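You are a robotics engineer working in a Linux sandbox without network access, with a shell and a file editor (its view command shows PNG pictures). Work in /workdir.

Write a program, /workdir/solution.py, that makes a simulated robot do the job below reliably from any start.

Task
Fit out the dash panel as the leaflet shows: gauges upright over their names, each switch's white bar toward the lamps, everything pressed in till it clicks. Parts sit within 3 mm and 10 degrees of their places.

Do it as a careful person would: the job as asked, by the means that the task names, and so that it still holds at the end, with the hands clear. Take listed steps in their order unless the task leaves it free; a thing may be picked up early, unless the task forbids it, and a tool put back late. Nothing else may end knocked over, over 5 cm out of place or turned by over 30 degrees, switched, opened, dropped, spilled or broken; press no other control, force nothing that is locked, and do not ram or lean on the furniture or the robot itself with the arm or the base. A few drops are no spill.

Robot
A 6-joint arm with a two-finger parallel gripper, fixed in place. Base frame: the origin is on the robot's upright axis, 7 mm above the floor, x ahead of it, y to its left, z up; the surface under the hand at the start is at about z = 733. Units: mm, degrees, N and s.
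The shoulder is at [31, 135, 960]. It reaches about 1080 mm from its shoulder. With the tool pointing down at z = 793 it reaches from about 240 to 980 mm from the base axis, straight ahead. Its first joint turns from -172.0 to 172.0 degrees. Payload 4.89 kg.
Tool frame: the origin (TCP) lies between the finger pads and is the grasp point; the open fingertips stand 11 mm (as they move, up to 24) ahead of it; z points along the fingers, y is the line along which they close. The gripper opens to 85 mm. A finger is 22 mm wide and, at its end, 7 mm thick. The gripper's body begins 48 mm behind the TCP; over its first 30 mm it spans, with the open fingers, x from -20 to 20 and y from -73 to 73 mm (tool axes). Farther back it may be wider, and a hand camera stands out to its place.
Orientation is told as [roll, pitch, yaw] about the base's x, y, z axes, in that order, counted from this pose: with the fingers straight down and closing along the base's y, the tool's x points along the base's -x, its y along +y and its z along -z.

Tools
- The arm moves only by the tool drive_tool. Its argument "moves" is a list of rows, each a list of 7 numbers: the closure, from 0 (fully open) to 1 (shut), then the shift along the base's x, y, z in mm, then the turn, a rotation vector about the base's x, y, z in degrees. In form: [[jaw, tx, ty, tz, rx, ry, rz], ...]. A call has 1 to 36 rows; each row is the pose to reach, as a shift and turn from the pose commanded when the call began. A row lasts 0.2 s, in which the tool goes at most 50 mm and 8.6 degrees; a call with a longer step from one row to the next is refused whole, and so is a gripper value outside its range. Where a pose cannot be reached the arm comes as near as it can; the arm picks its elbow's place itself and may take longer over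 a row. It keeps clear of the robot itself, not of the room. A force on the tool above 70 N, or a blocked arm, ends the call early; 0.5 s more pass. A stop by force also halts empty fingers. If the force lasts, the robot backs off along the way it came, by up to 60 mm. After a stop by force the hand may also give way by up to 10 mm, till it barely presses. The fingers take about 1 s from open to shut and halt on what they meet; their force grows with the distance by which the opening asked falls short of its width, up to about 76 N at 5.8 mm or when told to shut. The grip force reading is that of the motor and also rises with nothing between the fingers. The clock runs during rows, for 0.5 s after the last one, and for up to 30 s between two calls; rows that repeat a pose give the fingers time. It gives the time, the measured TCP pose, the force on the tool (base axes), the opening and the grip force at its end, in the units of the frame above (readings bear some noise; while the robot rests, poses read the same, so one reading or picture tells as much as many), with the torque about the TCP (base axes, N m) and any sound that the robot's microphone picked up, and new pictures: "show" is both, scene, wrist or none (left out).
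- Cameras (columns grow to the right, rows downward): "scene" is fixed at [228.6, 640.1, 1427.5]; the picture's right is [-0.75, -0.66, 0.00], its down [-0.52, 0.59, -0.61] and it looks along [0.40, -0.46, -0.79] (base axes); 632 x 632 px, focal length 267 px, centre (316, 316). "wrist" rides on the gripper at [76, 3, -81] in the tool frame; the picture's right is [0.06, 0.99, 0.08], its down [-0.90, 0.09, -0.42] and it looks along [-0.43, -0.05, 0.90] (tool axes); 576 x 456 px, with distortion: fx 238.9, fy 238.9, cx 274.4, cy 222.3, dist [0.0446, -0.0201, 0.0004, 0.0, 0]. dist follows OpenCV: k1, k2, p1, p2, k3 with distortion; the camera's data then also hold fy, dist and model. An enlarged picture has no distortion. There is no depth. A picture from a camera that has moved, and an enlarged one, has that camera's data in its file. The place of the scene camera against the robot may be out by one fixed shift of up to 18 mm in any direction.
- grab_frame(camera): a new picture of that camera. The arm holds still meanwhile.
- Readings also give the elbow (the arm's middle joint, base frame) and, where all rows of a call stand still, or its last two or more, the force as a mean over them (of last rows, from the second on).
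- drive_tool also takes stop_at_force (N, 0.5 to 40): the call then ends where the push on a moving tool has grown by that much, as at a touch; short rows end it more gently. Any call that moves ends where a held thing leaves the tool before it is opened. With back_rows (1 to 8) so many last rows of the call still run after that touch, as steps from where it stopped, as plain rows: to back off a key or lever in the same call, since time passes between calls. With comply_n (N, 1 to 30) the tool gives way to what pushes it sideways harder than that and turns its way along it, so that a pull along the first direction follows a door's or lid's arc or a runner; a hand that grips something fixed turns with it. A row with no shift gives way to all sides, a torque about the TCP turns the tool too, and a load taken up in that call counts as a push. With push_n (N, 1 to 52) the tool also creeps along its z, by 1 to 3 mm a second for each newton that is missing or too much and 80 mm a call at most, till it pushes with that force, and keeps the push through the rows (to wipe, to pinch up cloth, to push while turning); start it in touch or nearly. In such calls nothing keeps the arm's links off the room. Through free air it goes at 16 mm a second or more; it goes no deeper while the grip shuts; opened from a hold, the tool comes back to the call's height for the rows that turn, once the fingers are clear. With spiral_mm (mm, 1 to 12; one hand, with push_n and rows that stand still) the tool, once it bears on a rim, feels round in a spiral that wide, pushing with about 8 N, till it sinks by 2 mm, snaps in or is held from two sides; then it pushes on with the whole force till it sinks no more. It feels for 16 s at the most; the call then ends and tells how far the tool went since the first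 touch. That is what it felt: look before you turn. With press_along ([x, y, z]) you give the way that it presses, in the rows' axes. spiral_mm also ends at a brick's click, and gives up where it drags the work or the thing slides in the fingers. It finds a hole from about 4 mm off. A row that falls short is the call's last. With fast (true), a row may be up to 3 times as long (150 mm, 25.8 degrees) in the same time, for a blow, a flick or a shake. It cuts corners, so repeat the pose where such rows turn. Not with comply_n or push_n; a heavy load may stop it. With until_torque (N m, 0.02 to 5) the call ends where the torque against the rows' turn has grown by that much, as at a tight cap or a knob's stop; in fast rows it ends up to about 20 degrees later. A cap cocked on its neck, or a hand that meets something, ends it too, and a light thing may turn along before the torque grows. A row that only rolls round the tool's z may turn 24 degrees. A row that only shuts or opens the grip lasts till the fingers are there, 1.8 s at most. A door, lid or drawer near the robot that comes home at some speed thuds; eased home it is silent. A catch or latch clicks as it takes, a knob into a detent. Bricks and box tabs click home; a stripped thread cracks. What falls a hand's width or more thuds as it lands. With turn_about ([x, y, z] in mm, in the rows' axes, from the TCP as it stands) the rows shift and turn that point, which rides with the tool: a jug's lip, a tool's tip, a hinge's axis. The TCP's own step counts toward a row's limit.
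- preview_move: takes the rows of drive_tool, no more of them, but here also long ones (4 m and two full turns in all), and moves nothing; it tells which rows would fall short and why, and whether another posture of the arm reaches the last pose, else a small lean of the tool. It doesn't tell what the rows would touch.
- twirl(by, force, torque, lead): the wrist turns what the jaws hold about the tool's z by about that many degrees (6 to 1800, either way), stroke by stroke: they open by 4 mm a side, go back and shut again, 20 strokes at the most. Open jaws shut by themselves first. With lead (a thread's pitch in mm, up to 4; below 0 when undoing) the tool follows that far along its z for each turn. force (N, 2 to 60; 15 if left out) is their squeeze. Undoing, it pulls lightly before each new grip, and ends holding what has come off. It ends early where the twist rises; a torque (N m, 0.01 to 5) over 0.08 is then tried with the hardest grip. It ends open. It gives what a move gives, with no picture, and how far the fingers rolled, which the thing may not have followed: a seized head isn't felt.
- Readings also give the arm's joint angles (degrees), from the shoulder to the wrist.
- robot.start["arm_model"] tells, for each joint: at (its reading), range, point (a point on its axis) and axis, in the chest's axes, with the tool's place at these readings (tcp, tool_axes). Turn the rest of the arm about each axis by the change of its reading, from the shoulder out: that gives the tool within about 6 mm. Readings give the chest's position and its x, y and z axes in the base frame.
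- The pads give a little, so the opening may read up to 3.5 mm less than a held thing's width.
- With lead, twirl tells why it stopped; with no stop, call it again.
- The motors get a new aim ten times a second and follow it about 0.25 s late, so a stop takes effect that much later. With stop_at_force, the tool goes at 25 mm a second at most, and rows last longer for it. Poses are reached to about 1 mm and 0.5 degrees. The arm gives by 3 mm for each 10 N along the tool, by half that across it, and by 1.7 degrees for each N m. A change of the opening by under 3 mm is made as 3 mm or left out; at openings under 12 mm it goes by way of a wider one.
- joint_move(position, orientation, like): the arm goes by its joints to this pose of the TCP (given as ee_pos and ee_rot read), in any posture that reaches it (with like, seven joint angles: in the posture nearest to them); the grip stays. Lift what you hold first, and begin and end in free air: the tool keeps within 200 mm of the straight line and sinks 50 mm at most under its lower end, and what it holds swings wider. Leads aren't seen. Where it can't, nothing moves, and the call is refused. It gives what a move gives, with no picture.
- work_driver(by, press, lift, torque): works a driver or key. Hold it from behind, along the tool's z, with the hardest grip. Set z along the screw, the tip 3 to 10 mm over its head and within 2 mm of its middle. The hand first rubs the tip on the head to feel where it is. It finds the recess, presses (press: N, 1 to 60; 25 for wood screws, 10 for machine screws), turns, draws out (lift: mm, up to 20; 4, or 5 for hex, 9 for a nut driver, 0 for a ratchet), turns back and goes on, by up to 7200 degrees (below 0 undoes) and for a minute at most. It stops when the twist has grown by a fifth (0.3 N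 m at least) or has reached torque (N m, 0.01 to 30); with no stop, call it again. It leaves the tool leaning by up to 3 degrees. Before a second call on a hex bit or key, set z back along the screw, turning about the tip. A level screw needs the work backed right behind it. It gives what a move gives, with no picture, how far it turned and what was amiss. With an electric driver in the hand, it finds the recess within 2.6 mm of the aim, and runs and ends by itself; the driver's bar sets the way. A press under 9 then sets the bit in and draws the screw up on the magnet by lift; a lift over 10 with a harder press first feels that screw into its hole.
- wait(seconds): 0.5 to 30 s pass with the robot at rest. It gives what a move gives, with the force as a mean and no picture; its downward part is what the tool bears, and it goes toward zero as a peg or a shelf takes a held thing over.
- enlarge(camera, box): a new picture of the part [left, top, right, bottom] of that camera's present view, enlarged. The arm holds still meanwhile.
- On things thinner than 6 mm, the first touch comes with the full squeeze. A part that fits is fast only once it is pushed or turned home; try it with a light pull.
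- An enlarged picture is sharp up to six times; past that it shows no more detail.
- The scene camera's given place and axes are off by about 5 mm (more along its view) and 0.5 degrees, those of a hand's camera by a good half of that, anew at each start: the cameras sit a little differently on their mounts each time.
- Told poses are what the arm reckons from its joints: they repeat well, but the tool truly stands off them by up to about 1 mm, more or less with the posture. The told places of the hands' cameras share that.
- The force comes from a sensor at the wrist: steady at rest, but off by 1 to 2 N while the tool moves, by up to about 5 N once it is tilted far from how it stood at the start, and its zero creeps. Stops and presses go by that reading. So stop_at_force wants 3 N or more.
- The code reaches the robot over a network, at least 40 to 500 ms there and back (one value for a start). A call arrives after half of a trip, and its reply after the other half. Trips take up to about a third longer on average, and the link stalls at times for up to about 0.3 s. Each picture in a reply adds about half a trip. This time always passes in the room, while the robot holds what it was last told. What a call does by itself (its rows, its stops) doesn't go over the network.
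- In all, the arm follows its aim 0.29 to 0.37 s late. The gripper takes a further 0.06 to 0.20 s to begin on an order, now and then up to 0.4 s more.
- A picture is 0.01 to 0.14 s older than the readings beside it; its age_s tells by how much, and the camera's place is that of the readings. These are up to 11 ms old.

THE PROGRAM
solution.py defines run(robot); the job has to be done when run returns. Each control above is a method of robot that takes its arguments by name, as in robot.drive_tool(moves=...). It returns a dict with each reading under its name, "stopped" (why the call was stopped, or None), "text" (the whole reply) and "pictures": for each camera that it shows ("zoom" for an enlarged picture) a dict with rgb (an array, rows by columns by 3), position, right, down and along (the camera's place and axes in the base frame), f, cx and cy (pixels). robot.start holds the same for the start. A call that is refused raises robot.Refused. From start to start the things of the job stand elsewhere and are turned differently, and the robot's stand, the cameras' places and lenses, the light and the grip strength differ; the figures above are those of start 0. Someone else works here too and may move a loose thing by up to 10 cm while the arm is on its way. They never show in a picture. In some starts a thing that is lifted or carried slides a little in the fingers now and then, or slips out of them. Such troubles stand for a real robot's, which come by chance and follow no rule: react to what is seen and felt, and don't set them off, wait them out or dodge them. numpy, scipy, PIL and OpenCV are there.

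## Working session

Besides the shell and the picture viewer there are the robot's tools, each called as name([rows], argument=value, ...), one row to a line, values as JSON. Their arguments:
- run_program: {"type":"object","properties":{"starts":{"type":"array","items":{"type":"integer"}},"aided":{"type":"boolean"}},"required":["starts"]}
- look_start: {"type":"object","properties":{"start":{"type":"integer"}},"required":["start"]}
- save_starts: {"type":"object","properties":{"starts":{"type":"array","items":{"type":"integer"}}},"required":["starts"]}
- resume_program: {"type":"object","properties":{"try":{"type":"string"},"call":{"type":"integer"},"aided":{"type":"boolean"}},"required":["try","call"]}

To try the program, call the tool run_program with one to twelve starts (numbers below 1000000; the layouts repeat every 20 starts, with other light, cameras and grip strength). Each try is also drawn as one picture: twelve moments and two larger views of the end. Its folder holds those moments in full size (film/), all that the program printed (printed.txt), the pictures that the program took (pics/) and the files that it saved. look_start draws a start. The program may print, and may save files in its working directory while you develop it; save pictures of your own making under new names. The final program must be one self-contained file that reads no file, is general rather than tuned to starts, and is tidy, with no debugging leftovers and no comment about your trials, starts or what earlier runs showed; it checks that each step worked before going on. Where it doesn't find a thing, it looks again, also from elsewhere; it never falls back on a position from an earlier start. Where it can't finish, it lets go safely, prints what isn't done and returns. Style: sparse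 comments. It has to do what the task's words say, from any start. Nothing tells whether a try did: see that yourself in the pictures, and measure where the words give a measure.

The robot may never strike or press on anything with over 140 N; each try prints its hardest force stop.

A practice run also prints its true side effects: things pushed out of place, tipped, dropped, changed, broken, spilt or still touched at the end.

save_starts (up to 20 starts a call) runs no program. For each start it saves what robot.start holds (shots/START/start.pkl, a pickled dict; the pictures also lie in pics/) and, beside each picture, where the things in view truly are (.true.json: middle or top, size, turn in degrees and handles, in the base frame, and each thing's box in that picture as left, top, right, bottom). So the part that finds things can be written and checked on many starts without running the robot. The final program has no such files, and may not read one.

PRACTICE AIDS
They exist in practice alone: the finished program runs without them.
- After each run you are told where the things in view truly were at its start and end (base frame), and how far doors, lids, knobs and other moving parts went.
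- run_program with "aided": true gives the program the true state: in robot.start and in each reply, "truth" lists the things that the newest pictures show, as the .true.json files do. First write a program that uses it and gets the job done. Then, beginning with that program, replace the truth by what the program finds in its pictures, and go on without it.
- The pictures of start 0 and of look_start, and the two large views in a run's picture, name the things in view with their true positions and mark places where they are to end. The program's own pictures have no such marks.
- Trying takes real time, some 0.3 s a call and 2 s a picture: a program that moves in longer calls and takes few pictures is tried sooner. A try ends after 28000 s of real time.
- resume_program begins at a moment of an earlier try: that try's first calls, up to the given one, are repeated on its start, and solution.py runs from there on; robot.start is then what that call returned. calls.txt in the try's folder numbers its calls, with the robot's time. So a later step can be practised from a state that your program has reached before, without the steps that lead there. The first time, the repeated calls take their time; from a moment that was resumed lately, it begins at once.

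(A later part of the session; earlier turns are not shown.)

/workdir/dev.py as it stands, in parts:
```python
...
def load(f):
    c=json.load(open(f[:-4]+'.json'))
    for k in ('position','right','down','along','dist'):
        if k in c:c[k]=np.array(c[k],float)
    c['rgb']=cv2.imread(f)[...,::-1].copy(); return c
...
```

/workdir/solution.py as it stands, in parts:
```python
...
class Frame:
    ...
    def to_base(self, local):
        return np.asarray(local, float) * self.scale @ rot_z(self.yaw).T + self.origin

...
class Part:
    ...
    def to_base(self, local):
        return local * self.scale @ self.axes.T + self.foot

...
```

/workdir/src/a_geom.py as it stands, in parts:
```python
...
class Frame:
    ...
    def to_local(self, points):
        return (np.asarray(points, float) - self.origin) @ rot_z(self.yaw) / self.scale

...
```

View /workdir/runs/033_start62/film.png

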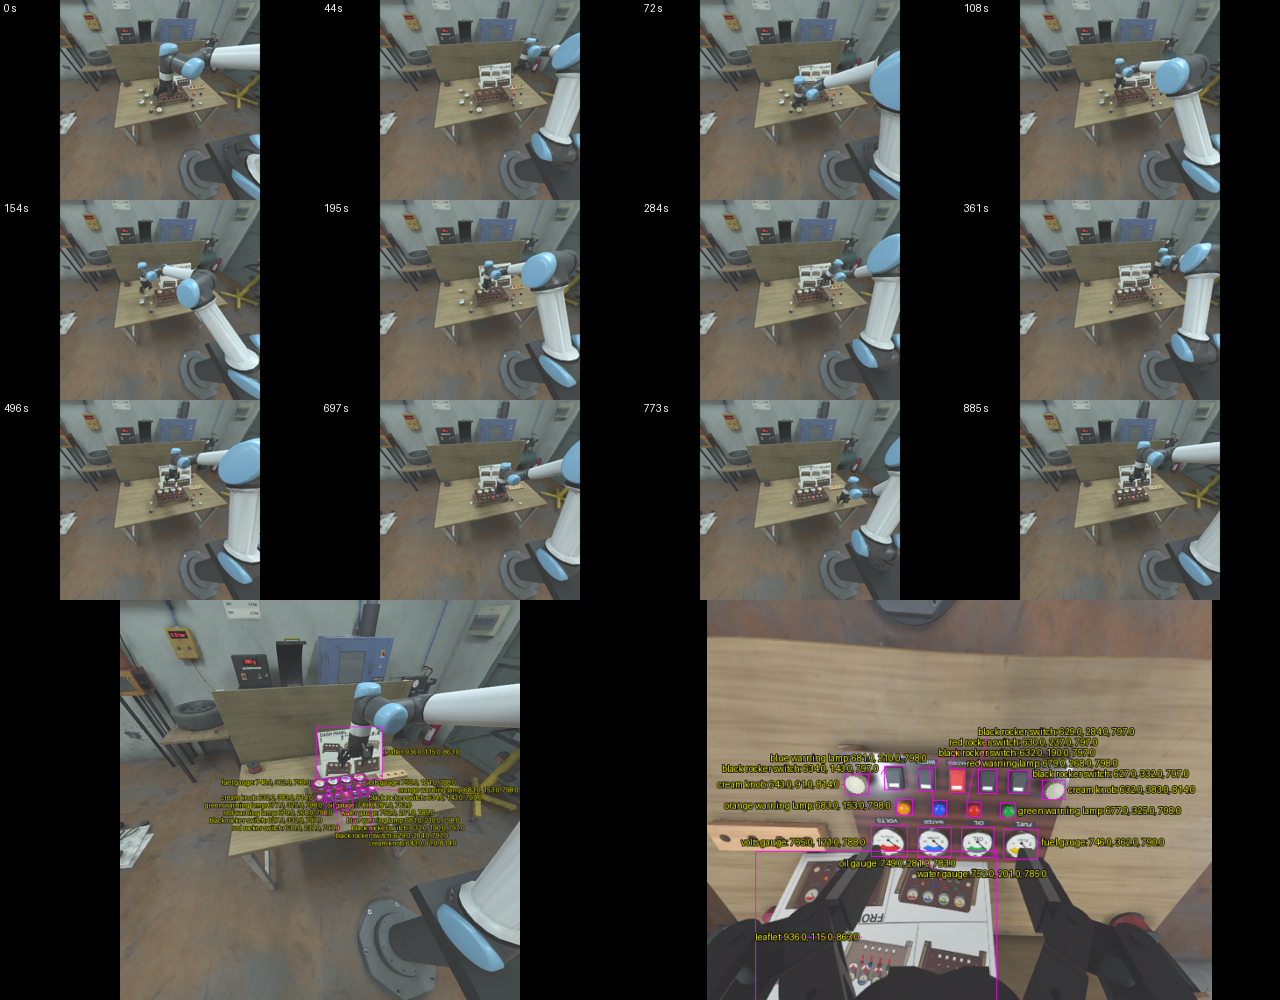

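```bash
cd /workdir && ls runs/033_start62 runs/033_start62/film | head -40; head -c 1500 runs/033_start62/calls.txt; echo; cat runs/033_start62/printed.txt; ls runs/033_start62/pics | wc -l
```

```text
runs/033_start62:
calls.txt
film
film.png
pics
printed.txt
solution.py

runs/033_start62/film:
00_0s.png
01_44s.png
02_72s.png
03_108s.png
04_154s.png
05_195s.png
06_284s.png
07_361s.png
08_496s.png
09_697s.png
10_773s.png
11_885s.png
1 3.0 s drive_tool
2 3.2 s grab_frame
3 9.0 s drive_tool
4 9.2 s grab_frame
5 16.0 s drive_tool
6 16.2 s grab_frame
7 19.8 s drive_tool
8 20.0 s grab_frame
9 22.6 s drive_tool
10 22.8 s grab_frame
11 27.0 s drive_tool
12 27.3 s grab_frame
13 31.3 s drive_tool
14 38.0 s drive_tool
15 39.3 s drive_tool
16 41.1 s drive_tool
17 41.3 s grab_frame
18 44.4 s drive_tool
19 44.6 s grab_frame
20 49.5 s drive_tool
21 49.8 s grab_frame
22 56.0 s drive_tool
23 56.2 s grab_frame
24 60.5 s drive_tool
25 60.8 s grab_frame
26 64.8 s drive_tool
27 65.1 s grab_frame
28 66.5 s enlarge
29 68.5 s drive_tool
30 68.7 s enlarge
31 72.3 s drive_tool
32 72.5 s enlarge
33 74.3 s drive_tool
34 76.3 s drive_tool
35 78.6 s drive_tool
36 80.3 s drive_tool
37 81.5 s drive_tool
38 84.5 s drive_tool
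39 86.4 s drive_tool
40 86.6 s grab_frame
41 88.2 s enlarge
42 90.2 s drive_tool
43 90.4 s enlarge
44 93.9 s drive_tool
45 94.2 s enlarge
46 96.0 s drive_tool
47 98.0 s drive_tool
48 99.0 s drive_tool
49 101.3 s drive_tool
50 102.7 s drive_tool
51 107.9 s drive_tool
52 108.1 s enlarge
53 109.4 s drive_tool
54 110.4 s drive_tool
55 111.5 s drive_tool
56 115.1 s drive_tool
57 116.9 s drive_tool
58 118.8 s drive_tool
59 120.2 s drive_tool
60 121.6 s drive_tool
61 122.7 s drive_tool
62 125.1 s drive_tool
63 126.6 s drive_tool
64 128.0 s drive_tool
65 129.2 s drive_tool
66 132.0 s drive_tool
67 133.9 s drive_tool
68 135.7 s drive_tool
69 137.5 s drive_tool
70 139.4 s drive_tool
71 141.2 s drive_tool
72 143.5 s drive_too
The panel is fitted out and every part clicked.
212
```

```bash
cd /workdir && cat > end33.py <<'EOF'
import numpy as np, runpy
from scipy.optimize import least_squares, linear_sum_assignment
S = runpy.run_path('solution.py')
# x y z yaw: 4 gauges, 4 lamps, switches as listed (third red), 2 knobs
E = {
60:"764 376 788 -83;770 299 782 -81;775 223 784 -82;781 146 786 -84;699 339 796 0;703 284 796 0;707 229 796 0;711 174 796 0;661 208 796 -86;654 298 796 -86;658 253 796 -86;664 162 796 -86;651 343 796 -86;675 114 811 0;655 393 811 0",
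61:"739 385 803 -85;746 306 797 -84;754 228 799 -81;762 150 801 -85;673 345 811 0;678 289 811 0;684 233 811 0;689 177 811 0;628 302 811 -84;642 164 811 -84;633 256 811 -84;624 348 811 -84;637 210 811 -84;654 114 827 0;626 399 827 0",
62:"746 362 790 -88;749 281 783 -88;752 201 785 -88;755 121 788 -88;677 325 798 0;679 268 798 0;681 210 798 0;683 153 798 0;632 190 797 -88;627 332 797 -88;630 237 797 -88;629 284 797 -88;634 143 797 -88;632 383 814 0;643 91 814 0",
63:"808 234 800 -94;802 161 795 -95;797 88 797 -94;791 15 798 -89;741 208 808 0;737 155 808 0;733 103 808 0;729 51 808 0;694 176 807 -94;697 219 807 -94;690 133 807 -94;687 90 807 -95;684 47 807 -94;687 -1 822 0;707 265 822 0",
64:"780 348 802 -89;781 264 796 -90;781 180 798 -90;782 96 800 -88;706 312 811 0;706 252 811 0;707 191 811 0;707 131 811 0;654 320 810 -90;654 271 810 -90;655 221 810 -89;655 122 810 -89;655 171 810 -90;663 68 827 0;661 374 827 0",
65:"805 275 787 -91;801 197 781 -93;796 119 783 -93;792 41 785 -93;734 246 795 0;731 190 795 0;728 134 795 0;725 78 795 0;679 118 795 -92;684 210 795 -93;681 164 795 -93;677 72 795 -93;686 256 795 -93;681 22 810 0;696 306 810 0",
66:"799 235 789 -94;792 158 783 -96;785 80 785 -95;778 2 787 -96;728 209 797 0;723 153 797 0;717 97 797 0;712 41 797 0;668 84 796 -95;664 38 796 -95;672 130 796 -95;676 175 796 -95;681 221 796 -95;692 270 812 0;666 -13 812 0",
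67:"792 325 807 -90;791 242 801 -89;790 159 803 -91;789 76 805 -91;719 291 816 0;718 231 816 0;717 172 816 0;716 112 816 0;665 104 815 -90;667 251 815 -91;666 202 815 -91;665 153 815 -91;668 300 815 -91;676 353 832 0;671 51 832 0",
68:"732 -423 799 -141;666 -475 793 -142;601 -527 795 -142;536 -579 797 -142;658 -387 807 0;611 -424 807 0;564 -462 807 0;517 -499 807 0;633 -341 807 -142;517 -434 807 -141;556 -403 807 -141;594 -372 807 -141;479 -464 807 -141;441 -503 824 0;679 -314 824 0",
69:"785 284 791 -89;784 212 785 -90;782 140 787 -90;781 68 789 -90;720 255 798 0;720 203 798 0;719 151 798 0;718 100 798 0;674 93 797 -91;676 220 797 -91;675 178 797 -91;676 263 797 -91;674 135 797 -91;683 309 812 0;679 47 812 0",
70:"776 333 793 -88;776 259 788 -87;777 185 789 -89;777 111 791 -89;711 301 801 0;711 248 801 0;711 195 801 0;712 142 801 0;666 265 800 -89;666 178 800 -90;666 221 800 -90;665 308 800 -89;666 135 800 -90;672 356 815 0;673 87 815 0",
71:"775 288 803 -93;771 206 797 -94;766 124 799 -94;762 41 801 -94;701 258 811 0;697 199 811 0;694 139 811 0;691 80 811 0;642 123 811 -93;648 220 811 -94;645 172 811 -93;640 75 811 -93;650 269 811 -93;644 22 828 0;661 321 828 0",
}
def check(k, s):
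    a = np.array([[float(v) for v in r.split()] for r in s.split(';')])
    seats = np.c_[np.array(S['SEATS']), np.zeros(15)]
    F = lambda x: S['Frame'](np.r_[x[:2], 0], x[2], x[3])
    x = least_squares(lambda x: (F(x).to_base(seats[:8]) - a[:8, :3])[:, :2].ravel(), [*a[:8, :2].mean(0), a[0, 3], 1]).x
    P = F(x).to_base(seats)[:, :2]
    d = np.linalg.norm(a[:, None, :2] - P, axis=2)
    r, c = linear_sum_assignment(d)
    kinds = [S['GAUGES'][i] for i in (0, 3, 2, 1)] + S['LAMPS'] + [S['SWITCHES'][0]] * 5 + [S['KNOB']] * 2
    face = a[:, 2] - np.array([(q.height / 2 - q.sunk) * x[3] for q in kinds])
    yaw = np.abs(S['wrap'](a[[0, 1, 2, 3, 8, 9, 10, 11, 12], 3] - x[2]))
    print(k, 'order ok' if list(c[:8]) == list(range(8)) and c[10] == 10 else 'ORDER?', 'xy max %.1f' % d[r, c].max(),
          'height spread %.1f' % np.abs(face - np.median(face)).max(), 'yaw max %.1f' % yaw.max())
if __name__ == '__main__':
    for k, s in E.items(): check(k, s)
EOF
python end33.py; ls runs/033_start62/pics | head -30; cat runs/033_start62/pics/$(ls runs/033_start62/pics | grep zoom.*json | head -1)
```

```text
60 order ok xy max 0.7 height spread 0.6 yaw max 4.9
61 order ok xy max 0.7 height spread 0.7 yaw max 3.5
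62 order ok xy max 0.6 height spread 0.6 yaw max 0.0
63 order ok xy max 0.7 height spread 0.5 yaw max 5.4
64 order ok xy max 0.6 height spread 0.3 yaw max 1.6
65 order ok xy max 0.9 height spread 0.6 yaw max 2.2
66 order ok xy max 0.6 height spread 0.3 yaw max 1.3
67 order ok xy max 0.7 height spread 0.3 yaw max 1.8
68 order ok xy max 0.6 height spread 0.7 yaw max 0.5
69 order ok xy max 0.8 height spread 0.4 yaw max 2.0
70 order ok xy max 0.9 height spread 0.7 yaw max 2.7
71 order ok xy max 0.8 height spread 0.7 yaw max 0.9
000_scene.json
000_scene.png
000_wrist.json
000_wrist.png
002_wrist.json
002_wrist.png
005_wrist.json
005_wrist.png
008_wrist.json
008_wrist.png
010_wrist.json
010_wrist.png
013_wrist.json
013_wrist.png
015_wrist.json
015_wrist.png
022_wrist.json
022_wrist.png
025_wrist.json
025_wrist.png
028_wrist.json
028_wrist.png
031_wrist.json
031_wrist.png
033_wrist.json
033_wrist.png
036_wrist.json
036_wrist.png
037_zoom.json
037_zoom.png
{"position": [440.0, 408.2, 984.6], "right": [-0.6322, 0.7746, 0.0144], "down": [0.6948, 0.5585, 0.4531], "along": [0.343, 0.2965, -0.8914], "f": 802.3, "cx": 488.9, "cy": 367.3, "age_s": 0.095}
```

```bash
cd /workdir && cat > seq33.py <<'EOF'
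import numpy as np, json, glob, sys, cv2
from end33 import E, S
from scipy.optimize import least_squares
def frame(s):
    a = np.array([[float(v) for v in r.split()] for r in s.split(';')])
    seats = np.c_[np.array(S['SEATS']), np.zeros(15)]
    F = lambda x: S['Frame'](np.r_[x[:2], a[4, 2] + 1.7], x[2], x[3])
    return F(least_squares(lambda x: (F(x).to_base(seats[:8]) - a[:8, :3])[:, :2].ravel(), [*a[:8, :2].mean(0), a[0, 3], 1]).x)
def seq(d, F):
    out = []
    for f in sorted(glob.glob(d + '/pics/*.json'), key=lambda f: int(f.split('/')[-1].split('_')[0])):
        if 'scene' in f: continue
        j = json.load(open(f)); p = F.to_local(j['position'])
        if 'wrist' in f: out.append(('w', f)); continue
        al = np.array(j['along']); tcp = F.to_local(np.array(j['position']) + 76 * S['unit'](al * [1, 1, 0]))
        over = abs(tcp[0]) < 170 and abs(tcp[1]) < 100
        h = p[2] * F.scale
        out.append(('i' if h > 170 else ('C' if over else 'P'), f))
    return out
if __name__ == '__main__':
    for k, s in E.items():
        o = seq(glob.glob(f'runs/03[3-9]_start{k}')[0], frame(s))
        t = ''.join(c for c, _ in o)
        print(k, t.count('P'), t.count('C'), t[12:].replace('C', 'C '))
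EOF
python seq33.py
```

```text
60 15 15 wiiPC wiiPC wiiPC wiiPC wiiPC wiiPC wiiPC wiiPC iiiiwiiPC wiiPC wiiPC wiiPC wiiPC wiiPC wiiPC iiiiiiii
61 15 15 wiiPC wiiPC wiiPC wiiPC wiiPC wiiPC wiiPC wiiPC iiiiiwiiPC wiiPC wiiPC wiiPC wiiPC wiiPC wiiPC iiiiiiiii
62 16 15 wiiPwiiPC wiiPC wiiPC wiiPC wiiPC wiiPC wiiPC wiiPC iiiiiwiiPC wiiPC wiiPC wiiPC wiiPC wiiPC wiiPC iiiiiiiii
63 16 15 wiiPC wiiPC wiiPC wiiPC wiiPC wiiPC wiiPC wiiPC iiiiwiiPC wiiPwiiPC wiiPC wiiPC wiiPC wiiPC wiiPC iiiiiiii
64 16 15 wiiPC wiiPC wiiPC wiiPC wiiwiiPC wiiPC wiiPC wiiPC iiiiiiwiiPC wiiPC wiiPC wiiPwiiPC wiiPC wiiPC wiiPC iiiiiiiiii
65 16 15 wiiPC wiiPC wiiPwiiPC wiiPC wiiPC wiiPC wiiPC wiiPC iiiiwiiPC wiiPC wiiPC wiiPC wiiPC wiiPC wiiPC iiiiiiii
66 15 15 wiiPC wiiPC wiiPC wiiPC wiiPC wiiPC wiiPC wiiPC iiiiwiiPC wiiPC wiiPC wiiPC wiiPC wiiPC wiiPC iiiiiiii
67 15 15 wiiPC wiiPC wiiPC wiiPC wiiPC wiiPC wiiPC wiiPC iiiiiwiiPC wiiPC wiiPC wiiPC wiiPC wiiPC wiiPC iiiiiiiii
68 16 15 wiiPwiiPC wiiPC wiiPC wiiPC wiiPC wiiPC wiiPC wiiPC iiiiiwiiPC wiiPC wiiPC wiiPC wiiPC wiiPC wiiPC iiiiiiiiiii
69 17 15 wiiPC wiiPC wiiPC wiiPC wiiPC wiiPC wiiPC wiiPC iiiiwiiPC wiiPwiiPwiiPC wiiPC wiiPC wiiPC wiiPC wiiPC iiiiiii
70 15 15 wiiPC wiiPC wiiPC wiiPC wiiPC wiiPC wiiPC wiiPC iiiiwiiPC wiiPC wiiPC wiiPC wiiPC wiiPC wiiPC iiiiiii
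71 15 15 wiiPC wiiPC wiiPC wiiPC wiiPC wiiPC wiiPC wiiPC iiiiwiiPC wiiPC wiiPC wiiPC wiiPC wiiPC wiiPC iiiiiiiii
```

```bash
cd /workdir && cat > seq33b.py <<'EOF'
from seq33 import *
rows = []
for k, s in E.items():
    if len(sys.argv) > 1 and k < int(sys.argv[1]): continue
    d = glob.glob(f'runs/03[3-9]_start{k}')[0]
    o = seq(d, frame(s))
    calls = [l.split() for l in open(d + '/calls.txt')]
    pic_calls = [i for i, c in enumerate(calls) if c[3] in ('grab_frame', 'enlarge')]
    o = o[1:]
    assert len(o) == len(pic_calls), (len(o), len(pic_calls))
    for i, (c, f) in enumerate(o):
        if c == 'P' and o[i + 1][0] != 'C':
            n = pic_calls[i + 1] - pic_calls[i] - 1
            print(k, f, 'drives before next picture', n, [calls[j][1] for j in range(pic_calls[i], pic_calls[i + 1])])
            ims = [cv2.resize(cv2.imread(o[j][1].replace('.json', '.png')), (280, 220)) for j in (i - 1, i, i + 1, i + 2, i + 4)]
            cv2.putText(ims[0], f'{k} drives {n}', (5, 20), 0, 0.7, (0, 255, 255), 2)
            rows.append(np.hstack(ims))
if rows: cv2.imwrite('v/a.png', np.vstack(rows))
EOF
python seq33b.py
```

```text
62 runs/033_start62/pics/042_zoom.json drives before next picture 7 ['72.5', '74.3', '76.3', '78.6', '80.3', '81.5', '84.5', '86.4']
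63 runs/033_start63/pics/244_zoom.json drives before next picture 6 ['411.9', '413.8', '415.9', '417.8', '419.7', '421.6', '424.6']
64 runs/033_start64/pics/329_zoom.json drives before next picture 8 ['538.3', '539.9', '541.9', '543.8', '545.2', '548.5', '549.7', '552.6', '554.6']
65 runs/033_start65/pics/117_zoom.json drives before next picture 1 ['184.3', '186.5']
68 runs/033_start68/pics/042_zoom.json drives before next picture 1 ['74.4', '76.8']
69 runs/033_start69/pics/312_zoom.json drives before next picture 11 ['452.6', '454.1', '456.0', '456.9', '457.8', '458.6', '460.3', '461.6', '464.2', '465.2', '468.1', '470.4']
69 runs/033_start69/pics/331_zoom.json drives before next picture 1 ['481.3', '484.9']
```

View /workdir/v/a.png

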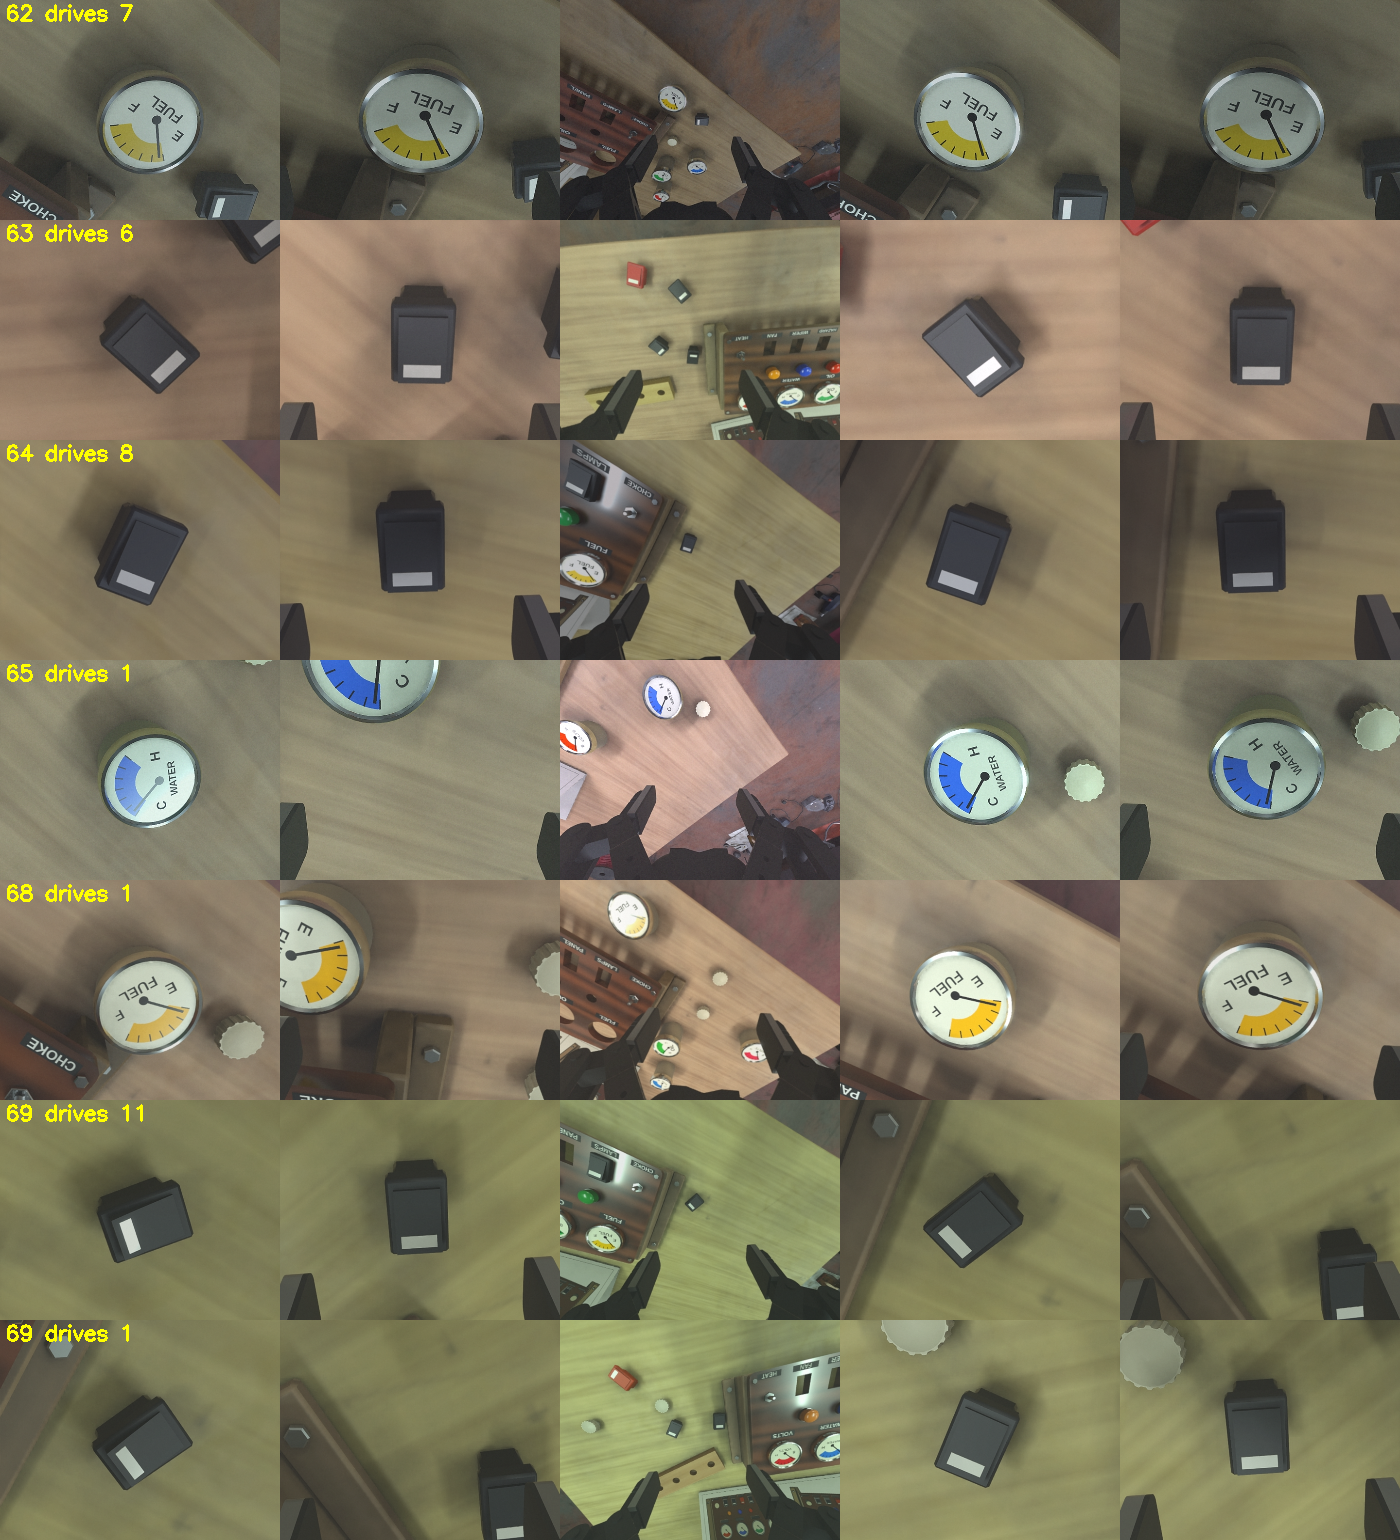

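```bash
cd /workdir && ls runs/033_start63/pics | grep json | awk -F_ '$1>=236 && $1<=262' | tr '\n' ' '; python - <<'EOF'
import cv2, glob, numpy as np, json
fs = sorted(glob.glob('/workdir/runs/033_start63/pics/*_wrist.png'))
n = lambda f: int(f.split('/')[-1][:3])
a = [f for f in fs if n(f) < 244][-1]; b = [f for f in fs if n(f) > 244][0]
print(a, b, [json.load(open(f.replace('.png', '.json')))['position'] for f in (a, b)], json.load(open('/workdir/runs/033_start63/pics/244_zoom.json')))
cv2.imwrite('/workdir/v/b.png', np.hstack([cv2.imread(a), cv2.imread(b)]))
EOF
```

```text
238_wrist.json 239_zoom.json 241_zoom.json 244_zoom.json 251_wrist.json 253_zoom.json 255_zoom.json 258_zoom.json /workdir/runs/033_start63/pics/238_wrist.png /workdir/runs/033_start63/pics/251_wrist.png [[559.0, -58.7, 993.5], [558.7, -58.8, 993.5]] {'position': [560.3, -171.8, 921.0], 'right': [-0.6634, 0.747, 0.0426], 'down': [0.6933, 0.5923, 0.4107], 'along': [0.2816, 0.302, -0.9108], 'f': 938.3, 'cx': 343.4, 'cy': 161.3, 'age_s': 0.051}
```

View /workdir/v/b.png

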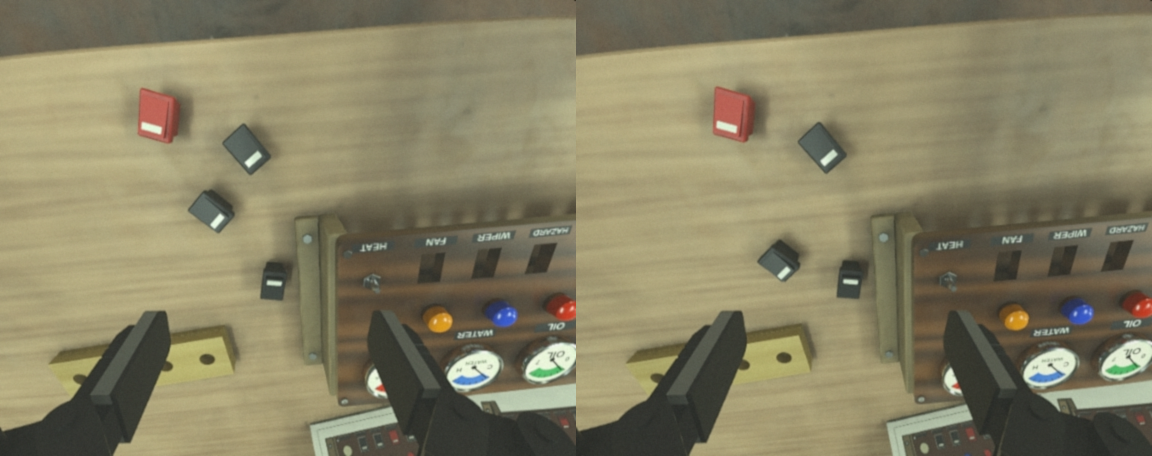

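run_program(starts=[7312,20453,31874,48095,155216,367137,590058,842379], aided=false)

```text
start 7312: the program ran to its end; ended at 866 s after 513 calls; force stops 0; side effects: none; picture: runs/034_start7312/film.png
truly, at the start (base frame, mm): fuel gauge middle [672.0, 426.0, 755.0], turned -111.0 degrees; oil gauge middle [801.0, 427.0, 761.0], turned -123.0 degrees; water gauge middle [826.0, 515.0, 759.0], turned -47.0 degrees; volts gauge middle [681.0, 499.0, 757.0], turned -102.0 degrees; green warning lamp middle [862.0, -164.0, 761.0], turned 78.0 degrees; red warning lamp middle [879.0, -119.0, 761.0], turned 92.0 degrees; blue warning lamp middle [846.0, -209.0, 761.0], turned 143.0 degrees; orange warning lamp middle [895.0, -73.0, 761.0], turned 94.0 degrees; black rocker switch middle [638.0, 572.0, 752.0], turned 85.0 degrees; black rocker switch middle [716.0, -208.0, 752.0], turned -79.0 degrees; red rocker switch middle [702.0, -259.0, 752.0], turned -88.0 degrees; black rocker switch middle [552.0, 366.0, 752.0], turned -115.0 degrees; black rocker switch middle [778.0, -123.0, 752.0], turned -110.0 degrees; cream knob middle [589.0, -126.0, 746.0], turned -53.0 degrees; cream knob middle [665.0, -63.0, 746.0], turned -82.0 degrees; lamp block middle [871.0, -141.0, 745.0], turned -110.0 degrees
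truly, at the end (base frame, mm): fuel gauge middle [787.0, 269.0, 790.0], turned -93.0 degrees; oil gauge middle [783.0, 194.0, 784.0], turned -94.0 degrees; water gauge middle [779.0, 119.0, 786.0], turned -93.0 degrees; volts gauge middle [775.0, 44.0, 788.0], turned -93.0 degrees; green warning lamp middle [719.0, 241.0, 798.0], turned 148.0 degrees; red warning lamp middle [716.0, 187.0, 798.0], turned 58.0 degrees; blue warning lamp middle [713.0, 133.0, 798.0], turned 163.0 degrees; orange warning lamp middle [710.0, 79.0, 798.0], turned 100.0 degrees; black rocker switch middle [673.0, 251.0, 797.0], turned -93.0 degrees; black rocker switch middle [666.0, 118.0, 797.0], turned -93.0 degrees; red rocker switch middle [668.0, 162.0, 797.0], turned -93.0 degrees; black rocker switch middle [670.0, 207.0, 797.0], turned -93.0 degrees; black rocker switch middle [663.0, 74.0, 797.0], turned -93.0 degrees; cream knob middle [682.0, 299.0, 813.0], turned -37.0 degrees; cream knob middle [668.0, 25.0, 813.0], turned -7.0 degrees; leaflet middle [1024.0, 268.0, 859.0], turned -99.0 degrees
The panel is fitted out and every part clicked.

start 20453: the program ran to its end; ended at 734 s after 413 calls; force stops 0; side effects: none; picture: runs/034_start20453/film.png
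truly, at the start (base frame, mm): fuel gauge middle [689.0, 502.0, 761.0], turned -69.0 degrees; oil gauge middle [796.0, 342.0, 767.0], turned -122.0 degrees; water gauge middle [833.0, 467.0, 765.0], turned -62.0 degrees; volts gauge middle [677.0, 411.0, 763.0], turned -99.0 degrees; green warning lamp middle [767.0, -223.0, 767.0], turned 69.0 degrees; red warning lamp middle [759.0, -270.0, 767.0], turned -127.0 degrees; blue warning lamp middle [750.0, -317.0, 767.0], turned 178.0 degrees; orange warning lamp middle [776.0, -175.0, 767.0], turned 54.0 degrees; black rocker switch middle [693.0, -128.0, 758.0], turned -70.0 degrees; black rocker switch middle [670.0, -190.0, 758.0], turned -81.0 degrees; red rocker switch middle [558.0, 452.0, 758.0], turned -3.0 degrees; black rocker switch middle [549.0, -47.0, 758.0], turned -47.0 degrees; black rocker switch middle [679.0, -328.0, 758.0], turned 110.0 degrees; cream knob middle [536.0, 324.0, 752.0], turned -105.0 degrees; cream knob middle [604.0, -217.0, 752.0], turned -80.0 degrees
truly, at the end (base frame, mm): fuel gauge middle [784.0, 232.0, 796.0], turned -95.0 degrees; oil gauge middle [777.0, 157.0, 790.0], turned -95.0 degrees; water gauge middle [769.0, 82.0, 792.0], turned -96.0 degrees; volts gauge middle [762.0, 8.0, 794.0], turned -95.0 degrees; green warning lamp middle [715.0, 207.0, 804.0], turned 123.0 degrees; red warning lamp middle [709.0, 153.0, 804.0], turned -70.0 degrees; blue warning lamp middle [704.0, 99.0, 804.0], turned -156.0 degrees; orange warning lamp middle [699.0, 46.0, 804.0], turned 69.0 degrees; black rocker switch middle [665.0, 175.0, 803.0], turned -95.0 degrees; black rocker switch middle [657.0, 87.0, 803.0], turned -95.0 degrees; red rocker switch middle [661.0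, 131.0, 803.0], turned -95.0 degrees; black rocker switch middle [669.0, 219.0, 803.0], turned -95.0 degrees; black rocker switch middle [652.0, 42.0, 803.0], turned -96.0 degrees; cream knob middle [654.0, -6.0, 819.0], turned -131.0 degrees; cream knob middle [681.0, 266.0, 819.0], turned -65.0 degrees; leaflet middle [964.0, 103.0, 882.0], turned -102.0 degrees
The panel is fitted out and every part clicked.

start 31874: the program ran to its end; ended at 790 s after 446 calls; force stops 1, the hardest at 70 N; side effects: none; picture: runs/034_start31874/film.png
truly, at the start (base frame, mm): fuel gauge middle [930.0, 487.0, 761.0], turned -75.0 degrees; oil gauge middle [760.0, 523.0, 767.0], turned -96.0 degrees; water gauge middle [787.0, 376.0, 765.0], turned -98.0 degrees; volts gauge middle [908.0, 393.0, 763.0], turned -113.0 degrees; green warning lamp middle [753.0, -169.0, 767.0], turned -67.0 degrees; red warning lamp middle [761.0, -123.0, 767.0], turned -37.0 degrees; blue warning lamp middle [746.0, -216.0, 767.0], turned 25.0 degrees; orange warning lamp middle [738.0, -262.0, 767.0], turned -114.0 degrees; black rocker switch middle [691.0, -94.0, 758.0], turned -84.0 degrees; black rocker switch middle [641.0, 344.0, 758.0], turned 87.0 degrees; red rocker switch middle [663.0, -158.0, 758.0], turned 55.0 degrees; black rocker switch middle [610.0, -54.0, 758.0], turned -87.0 degrees; black rocker switch middle [540.0, -47.0, 758.0], turned -60.0 degrees; cream knob middle [625.0, -250.0, 752.0], turned -127.0 degrees; cream knob middle [712.0, 373.0, 752.0], turned -85.0 degrees; lamp block middle [750.0, -193.0, 752.0], turned -99.0 degrees
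truly, at the end (base frame, mm): fuel gauge middle [815.0, 240.0, 795.0], turned -94.0 degrees; oil gauge middle [807.0, 167.0, 790.0], turned -96.0 degrees; water gauge middle [799.0, 95.0, 792.0], turned -96.0 degrees; volts gauge middle [791.0, 22.0, 793.0], turned -96.0 degrees; green warning lamp middle [747.0, 216.0, 803.0], turned -13.0 degrees; red warning lamp middle [741.0, 164.0, 803.0], turned -23.0 degrees; blue warning lamp middle [736.0, 112.0, 803.0], turned 80.0 degrees; orange warning lamp middle [730.0, 60.0, 803.0], turned -91.0 degrees; black rocker switch middle [698.0, 186.0, 802.0], turned -96.0 degrees; black rocker switch middle [689.0, 100.0, 802.0], turned -96.0 degrees; red rocker switch middle [694.0, 143.0, 802.0], turned -96.0 degrees; black rocker switch middle [684.0, 57.0, 802.0], turned -96.0 degrees; black rocker switch middle [703.0, 229.0, 802.0], turned -96.0 degrees; cream knob middle [715.0, 274.0, 817.0], turned -113.0 degrees; cream knob middle [686.0, 10.0, 817.0], turned -121.0 degrees; leaflet middle [1026.0, -6.0, 878.0], turned -82.0 degrees
The panel is fitted out and every part clicked.

start 48095: the program ran to its end; ended at 624 s after 359 calls; force stops 0; side effects: none; picture: runs/034_start48095/film.png
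truly, at the start (base frame, mm): fuel gauge middle [683.0, 604.0, 752.0], turned -49.0 degrees; oil gauge middle [810.0, 481.0, 758.0], turned -147.0 degrees; water gauge middle [866.0, 552.0, 756.0], turned -91.0 degrees; volts gauge middle [731.0, 462.0, 754.0], turned -102.0 degrees; green warning lamp middle [767.0, -129.0, 758.0], turned 2.0 degrees; red warning lamp middle [765.0, -178.0, 758.0], turned 151.0 degrees; blue warning lamp middle [768.0, -81.0, 758.0], turned -36.0 degrees; orange warning lamp middle [764.0, -227.0, 758.0], turned -22.0 degrees; black rocker switch middle [700.0, -37.0, 749.0], turned -83.0 degrees; black rocker switch middle [693.0, -87.0, 749.0], turned -78.0 degrees; red rocker switch middle [684.0, -189.0, 749.0], turned -59.0 degrees; black rocker switch middle [608.0, -31.0, 749.0], turned -10.0 degrees; black rocker switch middle [566.0, -163.0, 749.0], turned -134.0 degrees; cream knob middle [666.0, 443.0, 743.0], turned -106.0 degrees; cream knob middle [601.0, 524.0, 743.0], turned -58.0 degrees; lamp block middle [766.0, -154.0, 742.0], turned -92.0 degrees
truly, at the end (base frame, mm): fuel gauge middle [774.0, 311.0, 787.0], turned -90.0 degrees; oil gauge middle [773.0, 236.0, 782.0], turned -90.0 degrees; water gauge middle [773.0, 160.0, 783.0], turned -89.0 degrees; volts gauge middle [773.0, 84.0, 785.0], turned -90.0 degrees; green warning lamp middle [707.0, 280.0, 795.0], turned 65.0 degrees; red warning lamp middle [706.0, 225.0, 795.0], turned -159.0 degrees; blue warning lamp middle [706.0, 171.0, 795.0], turned -17.0 degrees; orange warning lamp middle [706.0, 116.0, 795.0], turned 7.0 degrees; black rocker switch middle [660.0, 153.0, 795.0], turned -90.0 degrees; black rocker switch middle [660.0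, 243.0, 795.0], turned -90.0 degrees; red rocker switch middle [660.0, 198.0, 795.0], turned -91.0 degrees; black rocker switch middle [659.0, 109.0, 795.0], turned -90.0 degrees; black rocker switch middle [660.0, 288.0, 795.0], turned -91.0 degrees; cream knob middle [666.0, 60.0, 810.0], turned -126.0 degrees; cream knob middle [667.0, 336.0, 810.0], turned -80.0 degrees; leaflet middle [1003.0, 121.0, 866.0], turned -75.0 degrees
The panel is fitted out and every part clicked.

start 155216: the program ran to its end; ended at 887 s after 415 calls; force stops 0; side effects: none; picture: runs/034_start155216/film.png
truly, at the start (base frame, mm): fuel gauge middle [758.0, 506.0, 763.0], turned -63.0 degrees; oil gauge middle [925.0, 332.0, 769.0], turned -95.0 degrees; water gauge middle [743.0, 420.0, 767.0], turned -77.0 degrees; volts gauge middle [875.0, 489.0, 765.0], turned -110.0 degrees; green warning lamp middle [801.0, -175.0, 769.0], turned 151.0 degrees; red warning lamp middle [814.0, -127.0, 769.0], turned -92.0 degrees; blue warning lamp middle [789.0, -222.0, 769.0], turned 176.0 degrees; orange warning lamp middle [776.0, -270.0, 769.0], turned -172.0 degrees; black rocker switch middle [607.0, -31.0, 760.0], turned -73.0 degrees; black rocker switch middle [725.0, -143.0, 760.0], turned -101.0 degrees; red rocker switch middle [575.0, -184.0, 760.0], turned -69.0 degrees; black rocker switch middle [646.0, -135.0, 760.0], turned -61.0 degrees; black rocker switch middle [640.0, -272.0, 760.0], turned -104.0 degrees; cream knob middle [645.0, 407.0, 754.0], turned -94.0 degrees; cream knob middle [592.0, 463.0, 754.0], turned -91.0 degrees
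truly, at the end (base frame, mm): fuel gauge middle [821.0, 236.0, 799.0], turned -97.0 degrees; oil gauge middle [812.0, 160.0, 793.0], turned -96.0 degrees; water gauge middle [803.0, 83.0, 795.0], turned -96.0 degrees; volts gauge middle [794.0, 6.0, 797.0], turned -95.0 degrees; green warning lamp middle [749.0, 212.0, 807.0], turned -147.0 degrees; red warning lamp middle [743.0, 157.0, 807.0], turned -78.0 degrees; blue warning lamp middle [737.0, 102.0, 807.0], turned -129.0 degrees; orange warning lamp middle [730.0, 47.0, 807.0], turned -149.0 degrees; black rocker switch middle [682.0, 44.0, 806.0], turned -96.0 degrees; black rocker switch middle [688.0, 89.0, 806.0], turned -97.0 degrees; red rocker switch middle [693.0, 135.0, 806.0], turned -97.0 degrees; black rocker switch middle [698.0, 180.0, 806.0], turned -96.0 degrees; black rocker switch middle [703.0, 225.0, 806.0], turned -96.0 degrees; cream knob middle [716.0, 273.0, 822.0], turned -121.0 degrees; cream knob middle [684.0, -6.0, 822.0], turned -130.0 degrees; leaflet middle [1034.0, 26.0, 867.0], turned -74.0 degrees
The panel is fitted out and every part clicked.

start 367137: the program ran to its end; ended at 812 s after 405 calls; force stops 0; side effects: none; picture: runs/034_start367137/film.png
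truly, at the start (base frame, mm): fuel gauge middle [762.0, 529.0, 762.0], turned -98.0 degrees; oil gauge middle [880.0, 270.0, 768.0], turned -134.0 degrees; water gauge middle [883.0, 434.0, 766.0], turned -117.0 degrees; volts gauge middle [696.0, 381.0, 764.0], turned -124.0 degrees; green warning lamp middle [771.0, -152.0, 767.0], turned -175.0 degrees; red warning lamp middle [754.0, -250.0, 767.0], turned 95.0 degrees; blue warning lamp middle [763.0, -201.0, 767.0], turned -160.0 degrees; orange warning lamp middle [746.0, -299.0, 767.0], turned 8.0 degrees; black rocker switch middle [665.0, -135.0, 758.0], turned -60.0 degrees; black rocker switch middle [638.0, -335.0, 758.0], turned -34.0 degrees; red rocker switch middle [681.0, -194.0, 758.0], turned -131.0 degrees; black rocker switch middle [563.0, -99.0, 758.0], turned -36.0 degrees; black rocker switch middle [564.0, -162.0, 758.0], turned -85.0 degrees; cream knob middle [599.0, 391.0, 752.0], turned -60.0 degrees; cream knob middle [624.0, 492.0, 752.0], turned -91.0 degrees
truly, at the end (base frame, mm): fuel gauge middle [793.0, 238.0, 797.0], turned -97.0 degrees; oil gauge middle [786.0, 161.0, 792.0], turned -95.0 degrees; water gauge middle [778.0, 85.0, 794.0], turned -95.0 degrees; volts gauge middle [770.0, 8.0, 796.0], turned -96.0 degrees; green warning lamp middle [722.0, 213.0, 805.0], turned -121.0 degrees; red warning lamp middle [717.0, 157.0, 805.0], turned 146.0 degrees; blue warning lamp middle [711.0, 102.0, 805.0], turned -135.0 degrees; orange warning lamp middle [706.0, 47.0, 805.0], turned 30.0 degrees; black rocker switch middle [662.0, 89.0, 805.0], turned -96.0 degrees; black rocker switch middle [675.0, 225.0, 805.0], turned -95.0 degrees; red rocker switch middle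 [667.0, 134.0, 805.0], turned -96.0 degrees; black rocker switch middle [658.0, 44.0, 805.0], turned -96.0 degrees; black rocker switch middle [671.0, 180.0, 805.0], turned -96.0 degrees; cream knob middle [660.0, -6.0, 821.0], turned -86.0 degrees; cream knob middle [687.0, 274.0, 821.0], turned -116.0 degrees; leaflet middle [964.0, -21.0, 867.0], turned -105.0 degrees
The panel is fitted out and every part clicked.

start 590058: the program ran to its end; ended at 768 s after 447 calls; force stops 0; side effects: none; picture: runs/034_start590058/film.png
truly, at the start (base frame, mm): fuel gauge middle [722.0, 497.0, 750.0], turned -98.0 degrees; oil gauge middle [813.0, 400.0, 756.0], turned -119.0 degrees; water gauge middle [719.0, 384.0, 754.0], turned -93.0 degrees; volts gauge middle [935.0, 515.0, 752.0], turned -103.0 degrees; green warning lamp middle [803.0, -261.0, 756.0], turned -4.0 degrees; red warning lamp middle [820.0, -216.0, 756.0], turned -120.0 degrees; blue warning lamp middle [837.0, -171.0, 756.0], turned 19.0 degrees; orange warning lamp middle [853.0, -125.0, 756.0], turned -49.0 degrees; black rocker switch middle [686.0, -117.0, 747.0], turned -89.0 degrees; black rocker switch middle [655.0, -195.0, 747.0], turned -41.0 degrees; red rocker switch middle [588.0, -140.0, 747.0], turned -71.0 degrees; black rocker switch middle [577.0, -238.0, 747.0], turned -105.0 degrees; black rocker switch middle [589.0, 387.0, 747.0], turned 156.0 degrees; cream knob middle [706.0, -193.0, 741.0], turned -114.0 degrees; cream knob middle [672.0, 471.0, 741.0], turned -114.0 degrees
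truly, at the end (base frame, mm): fuel gauge middle [819.0, 239.0, 785.0], turned -97.0 degrees; oil gauge middle [812.0, 164.0, 779.0], turned -95.0 degrees; water gauge middle [805.0, 89.0, 781.0], turned -96.0 degrees; volts gauge middle [797.0, 14.0, 783.0], turned -92.0 degrees; green warning lamp middle [750.0, 213.0, 793.0], turned 58.0 degrees; red warning lamp middle [745.0, 160.0, 793.0], turned -57.0 degrees; blue warning lamp middle [739.0, 106.0, 793.0], turned 84.0 degrees; orange warning lamp middle [734.0, 52.0, 793.0], turned -34.0 degrees; black rocker switch middle [691.0, 93.0, 792.0], turned -96.0 degrees; black rocker switch middle [687.0, 49.0, 792.0], turned -96.0 degrees; red rocker switch middle [696.0, 137.0, 792.0], turned -96.0 degrees; black rocker switch middle [700.0, 181.0, 792.0], turned -96.0 degrees; black rocker switch middle [704.0, 226.0, 792.0], turned -95.0 degrees; cream knob middle [689.0, 0.0, 808.0], turned -90.0 degrees; cream knob middle [716.0, 273.0, 808.0], turned -139.0 degrees; leaflet middle [1010.0, 132.0, 861.0], turned -90.0 degrees
The panel is fitted out and every part clicked.

start 842379: the program ran to its end; ended at 867 s after 452 calls; force stops 0; side effects: none; picture: runs/034_start842379/film.png
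truly, at the start (base frame, mm): fuel gauge middle [590.0, 637.0, 754.0], turned -69.0 degrees; oil gauge middle [623.0, 483.0, 760.0], turned -159.0 degrees; water gauge middle [743.0, 478.0, 758.0], turned -63.0 degrees; volts gauge middle [843.0, 482.0, 756.0], turned -70.0 degrees; green warning lamp middle [793.0, -17.0, 760.0], turned 39.0 degrees; red warning lamp middle [780.0, -110.0, 760.0], turned -129.0 degrees; blue warning lamp middle [787.0, -63.0, 760.0], turned 115.0 degrees; orange warning lamp middle [800.0, 30.0, 760.0], turned 139.0 degrees; black rocker switch middle [712.0, -50.0, 751.0], turned -92.0 degrees; black rocker switch middle [573.0, 33.0, 751.0], turned -81.0 degrees; red rocker switch middle [556.0, -16.0, 751.0], turned 62.0 degrees; black rocker switch middle [638.0, -50.0, 751.0], turned -5.0 degrees; black rocker switch middle [674.0, -94.0, 751.0], turned 119.0 degrees; cream knob middle [488.0, 409.0, 745.0], turned -62.0 degrees; cream knob middle [539.0, 469.0, 745.0], turned -53.0 degrees
truly, at the end (base frame, mm): fuel gauge middle [746.0, 361.0, 788.0], turned -86.0 degrees; oil gauge middle [751.0, 288.0, 783.0], turned -86.0 degrees; water gauge middle [757.0, 215.0, 785.0], turned -86.0 degrees; volts gauge middle [763.0, 141.0, 786.0], turned -85.0 degrees; green warning lamp middle [683.0, 325.0, 796.0], turned 102.0 degrees; red warning lamp middle [687.0, 273.0, 796.0], turned -63.0 degrees; blue warning lamp middle [691.0, 220.0, 796.0], turned 140.0 degrees; orange warning lamp middle [695.0, 167.0, 796.0], turned 154.0 degrees; black rocker switch middle [641.0, 286.0, 795.0], turned -86.0 degrees; black rocker switch middle [651.0, 156.0, 795.0], turned -86.0 degrees; red rocker switch middle [644.0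, 243.0, 795.0], turned -85.0 degrees; black rocker switch middle [638.0, 329.0, 795.0], turned -86.0 degrees; black rocker switch middle [648.0, 200.0, 795.0], turned -85.0 degrees; cream knob middle [661.0, 110.0, 810.0], turned -87.0 degrees; cream knob middle [641.0, 377.0, 810.0], turned -69.0 degrees; leaflet middle [979.0, 129.0, 877.0], turned -74.0 degrees
The panel is fitted out and every part clicked.
```

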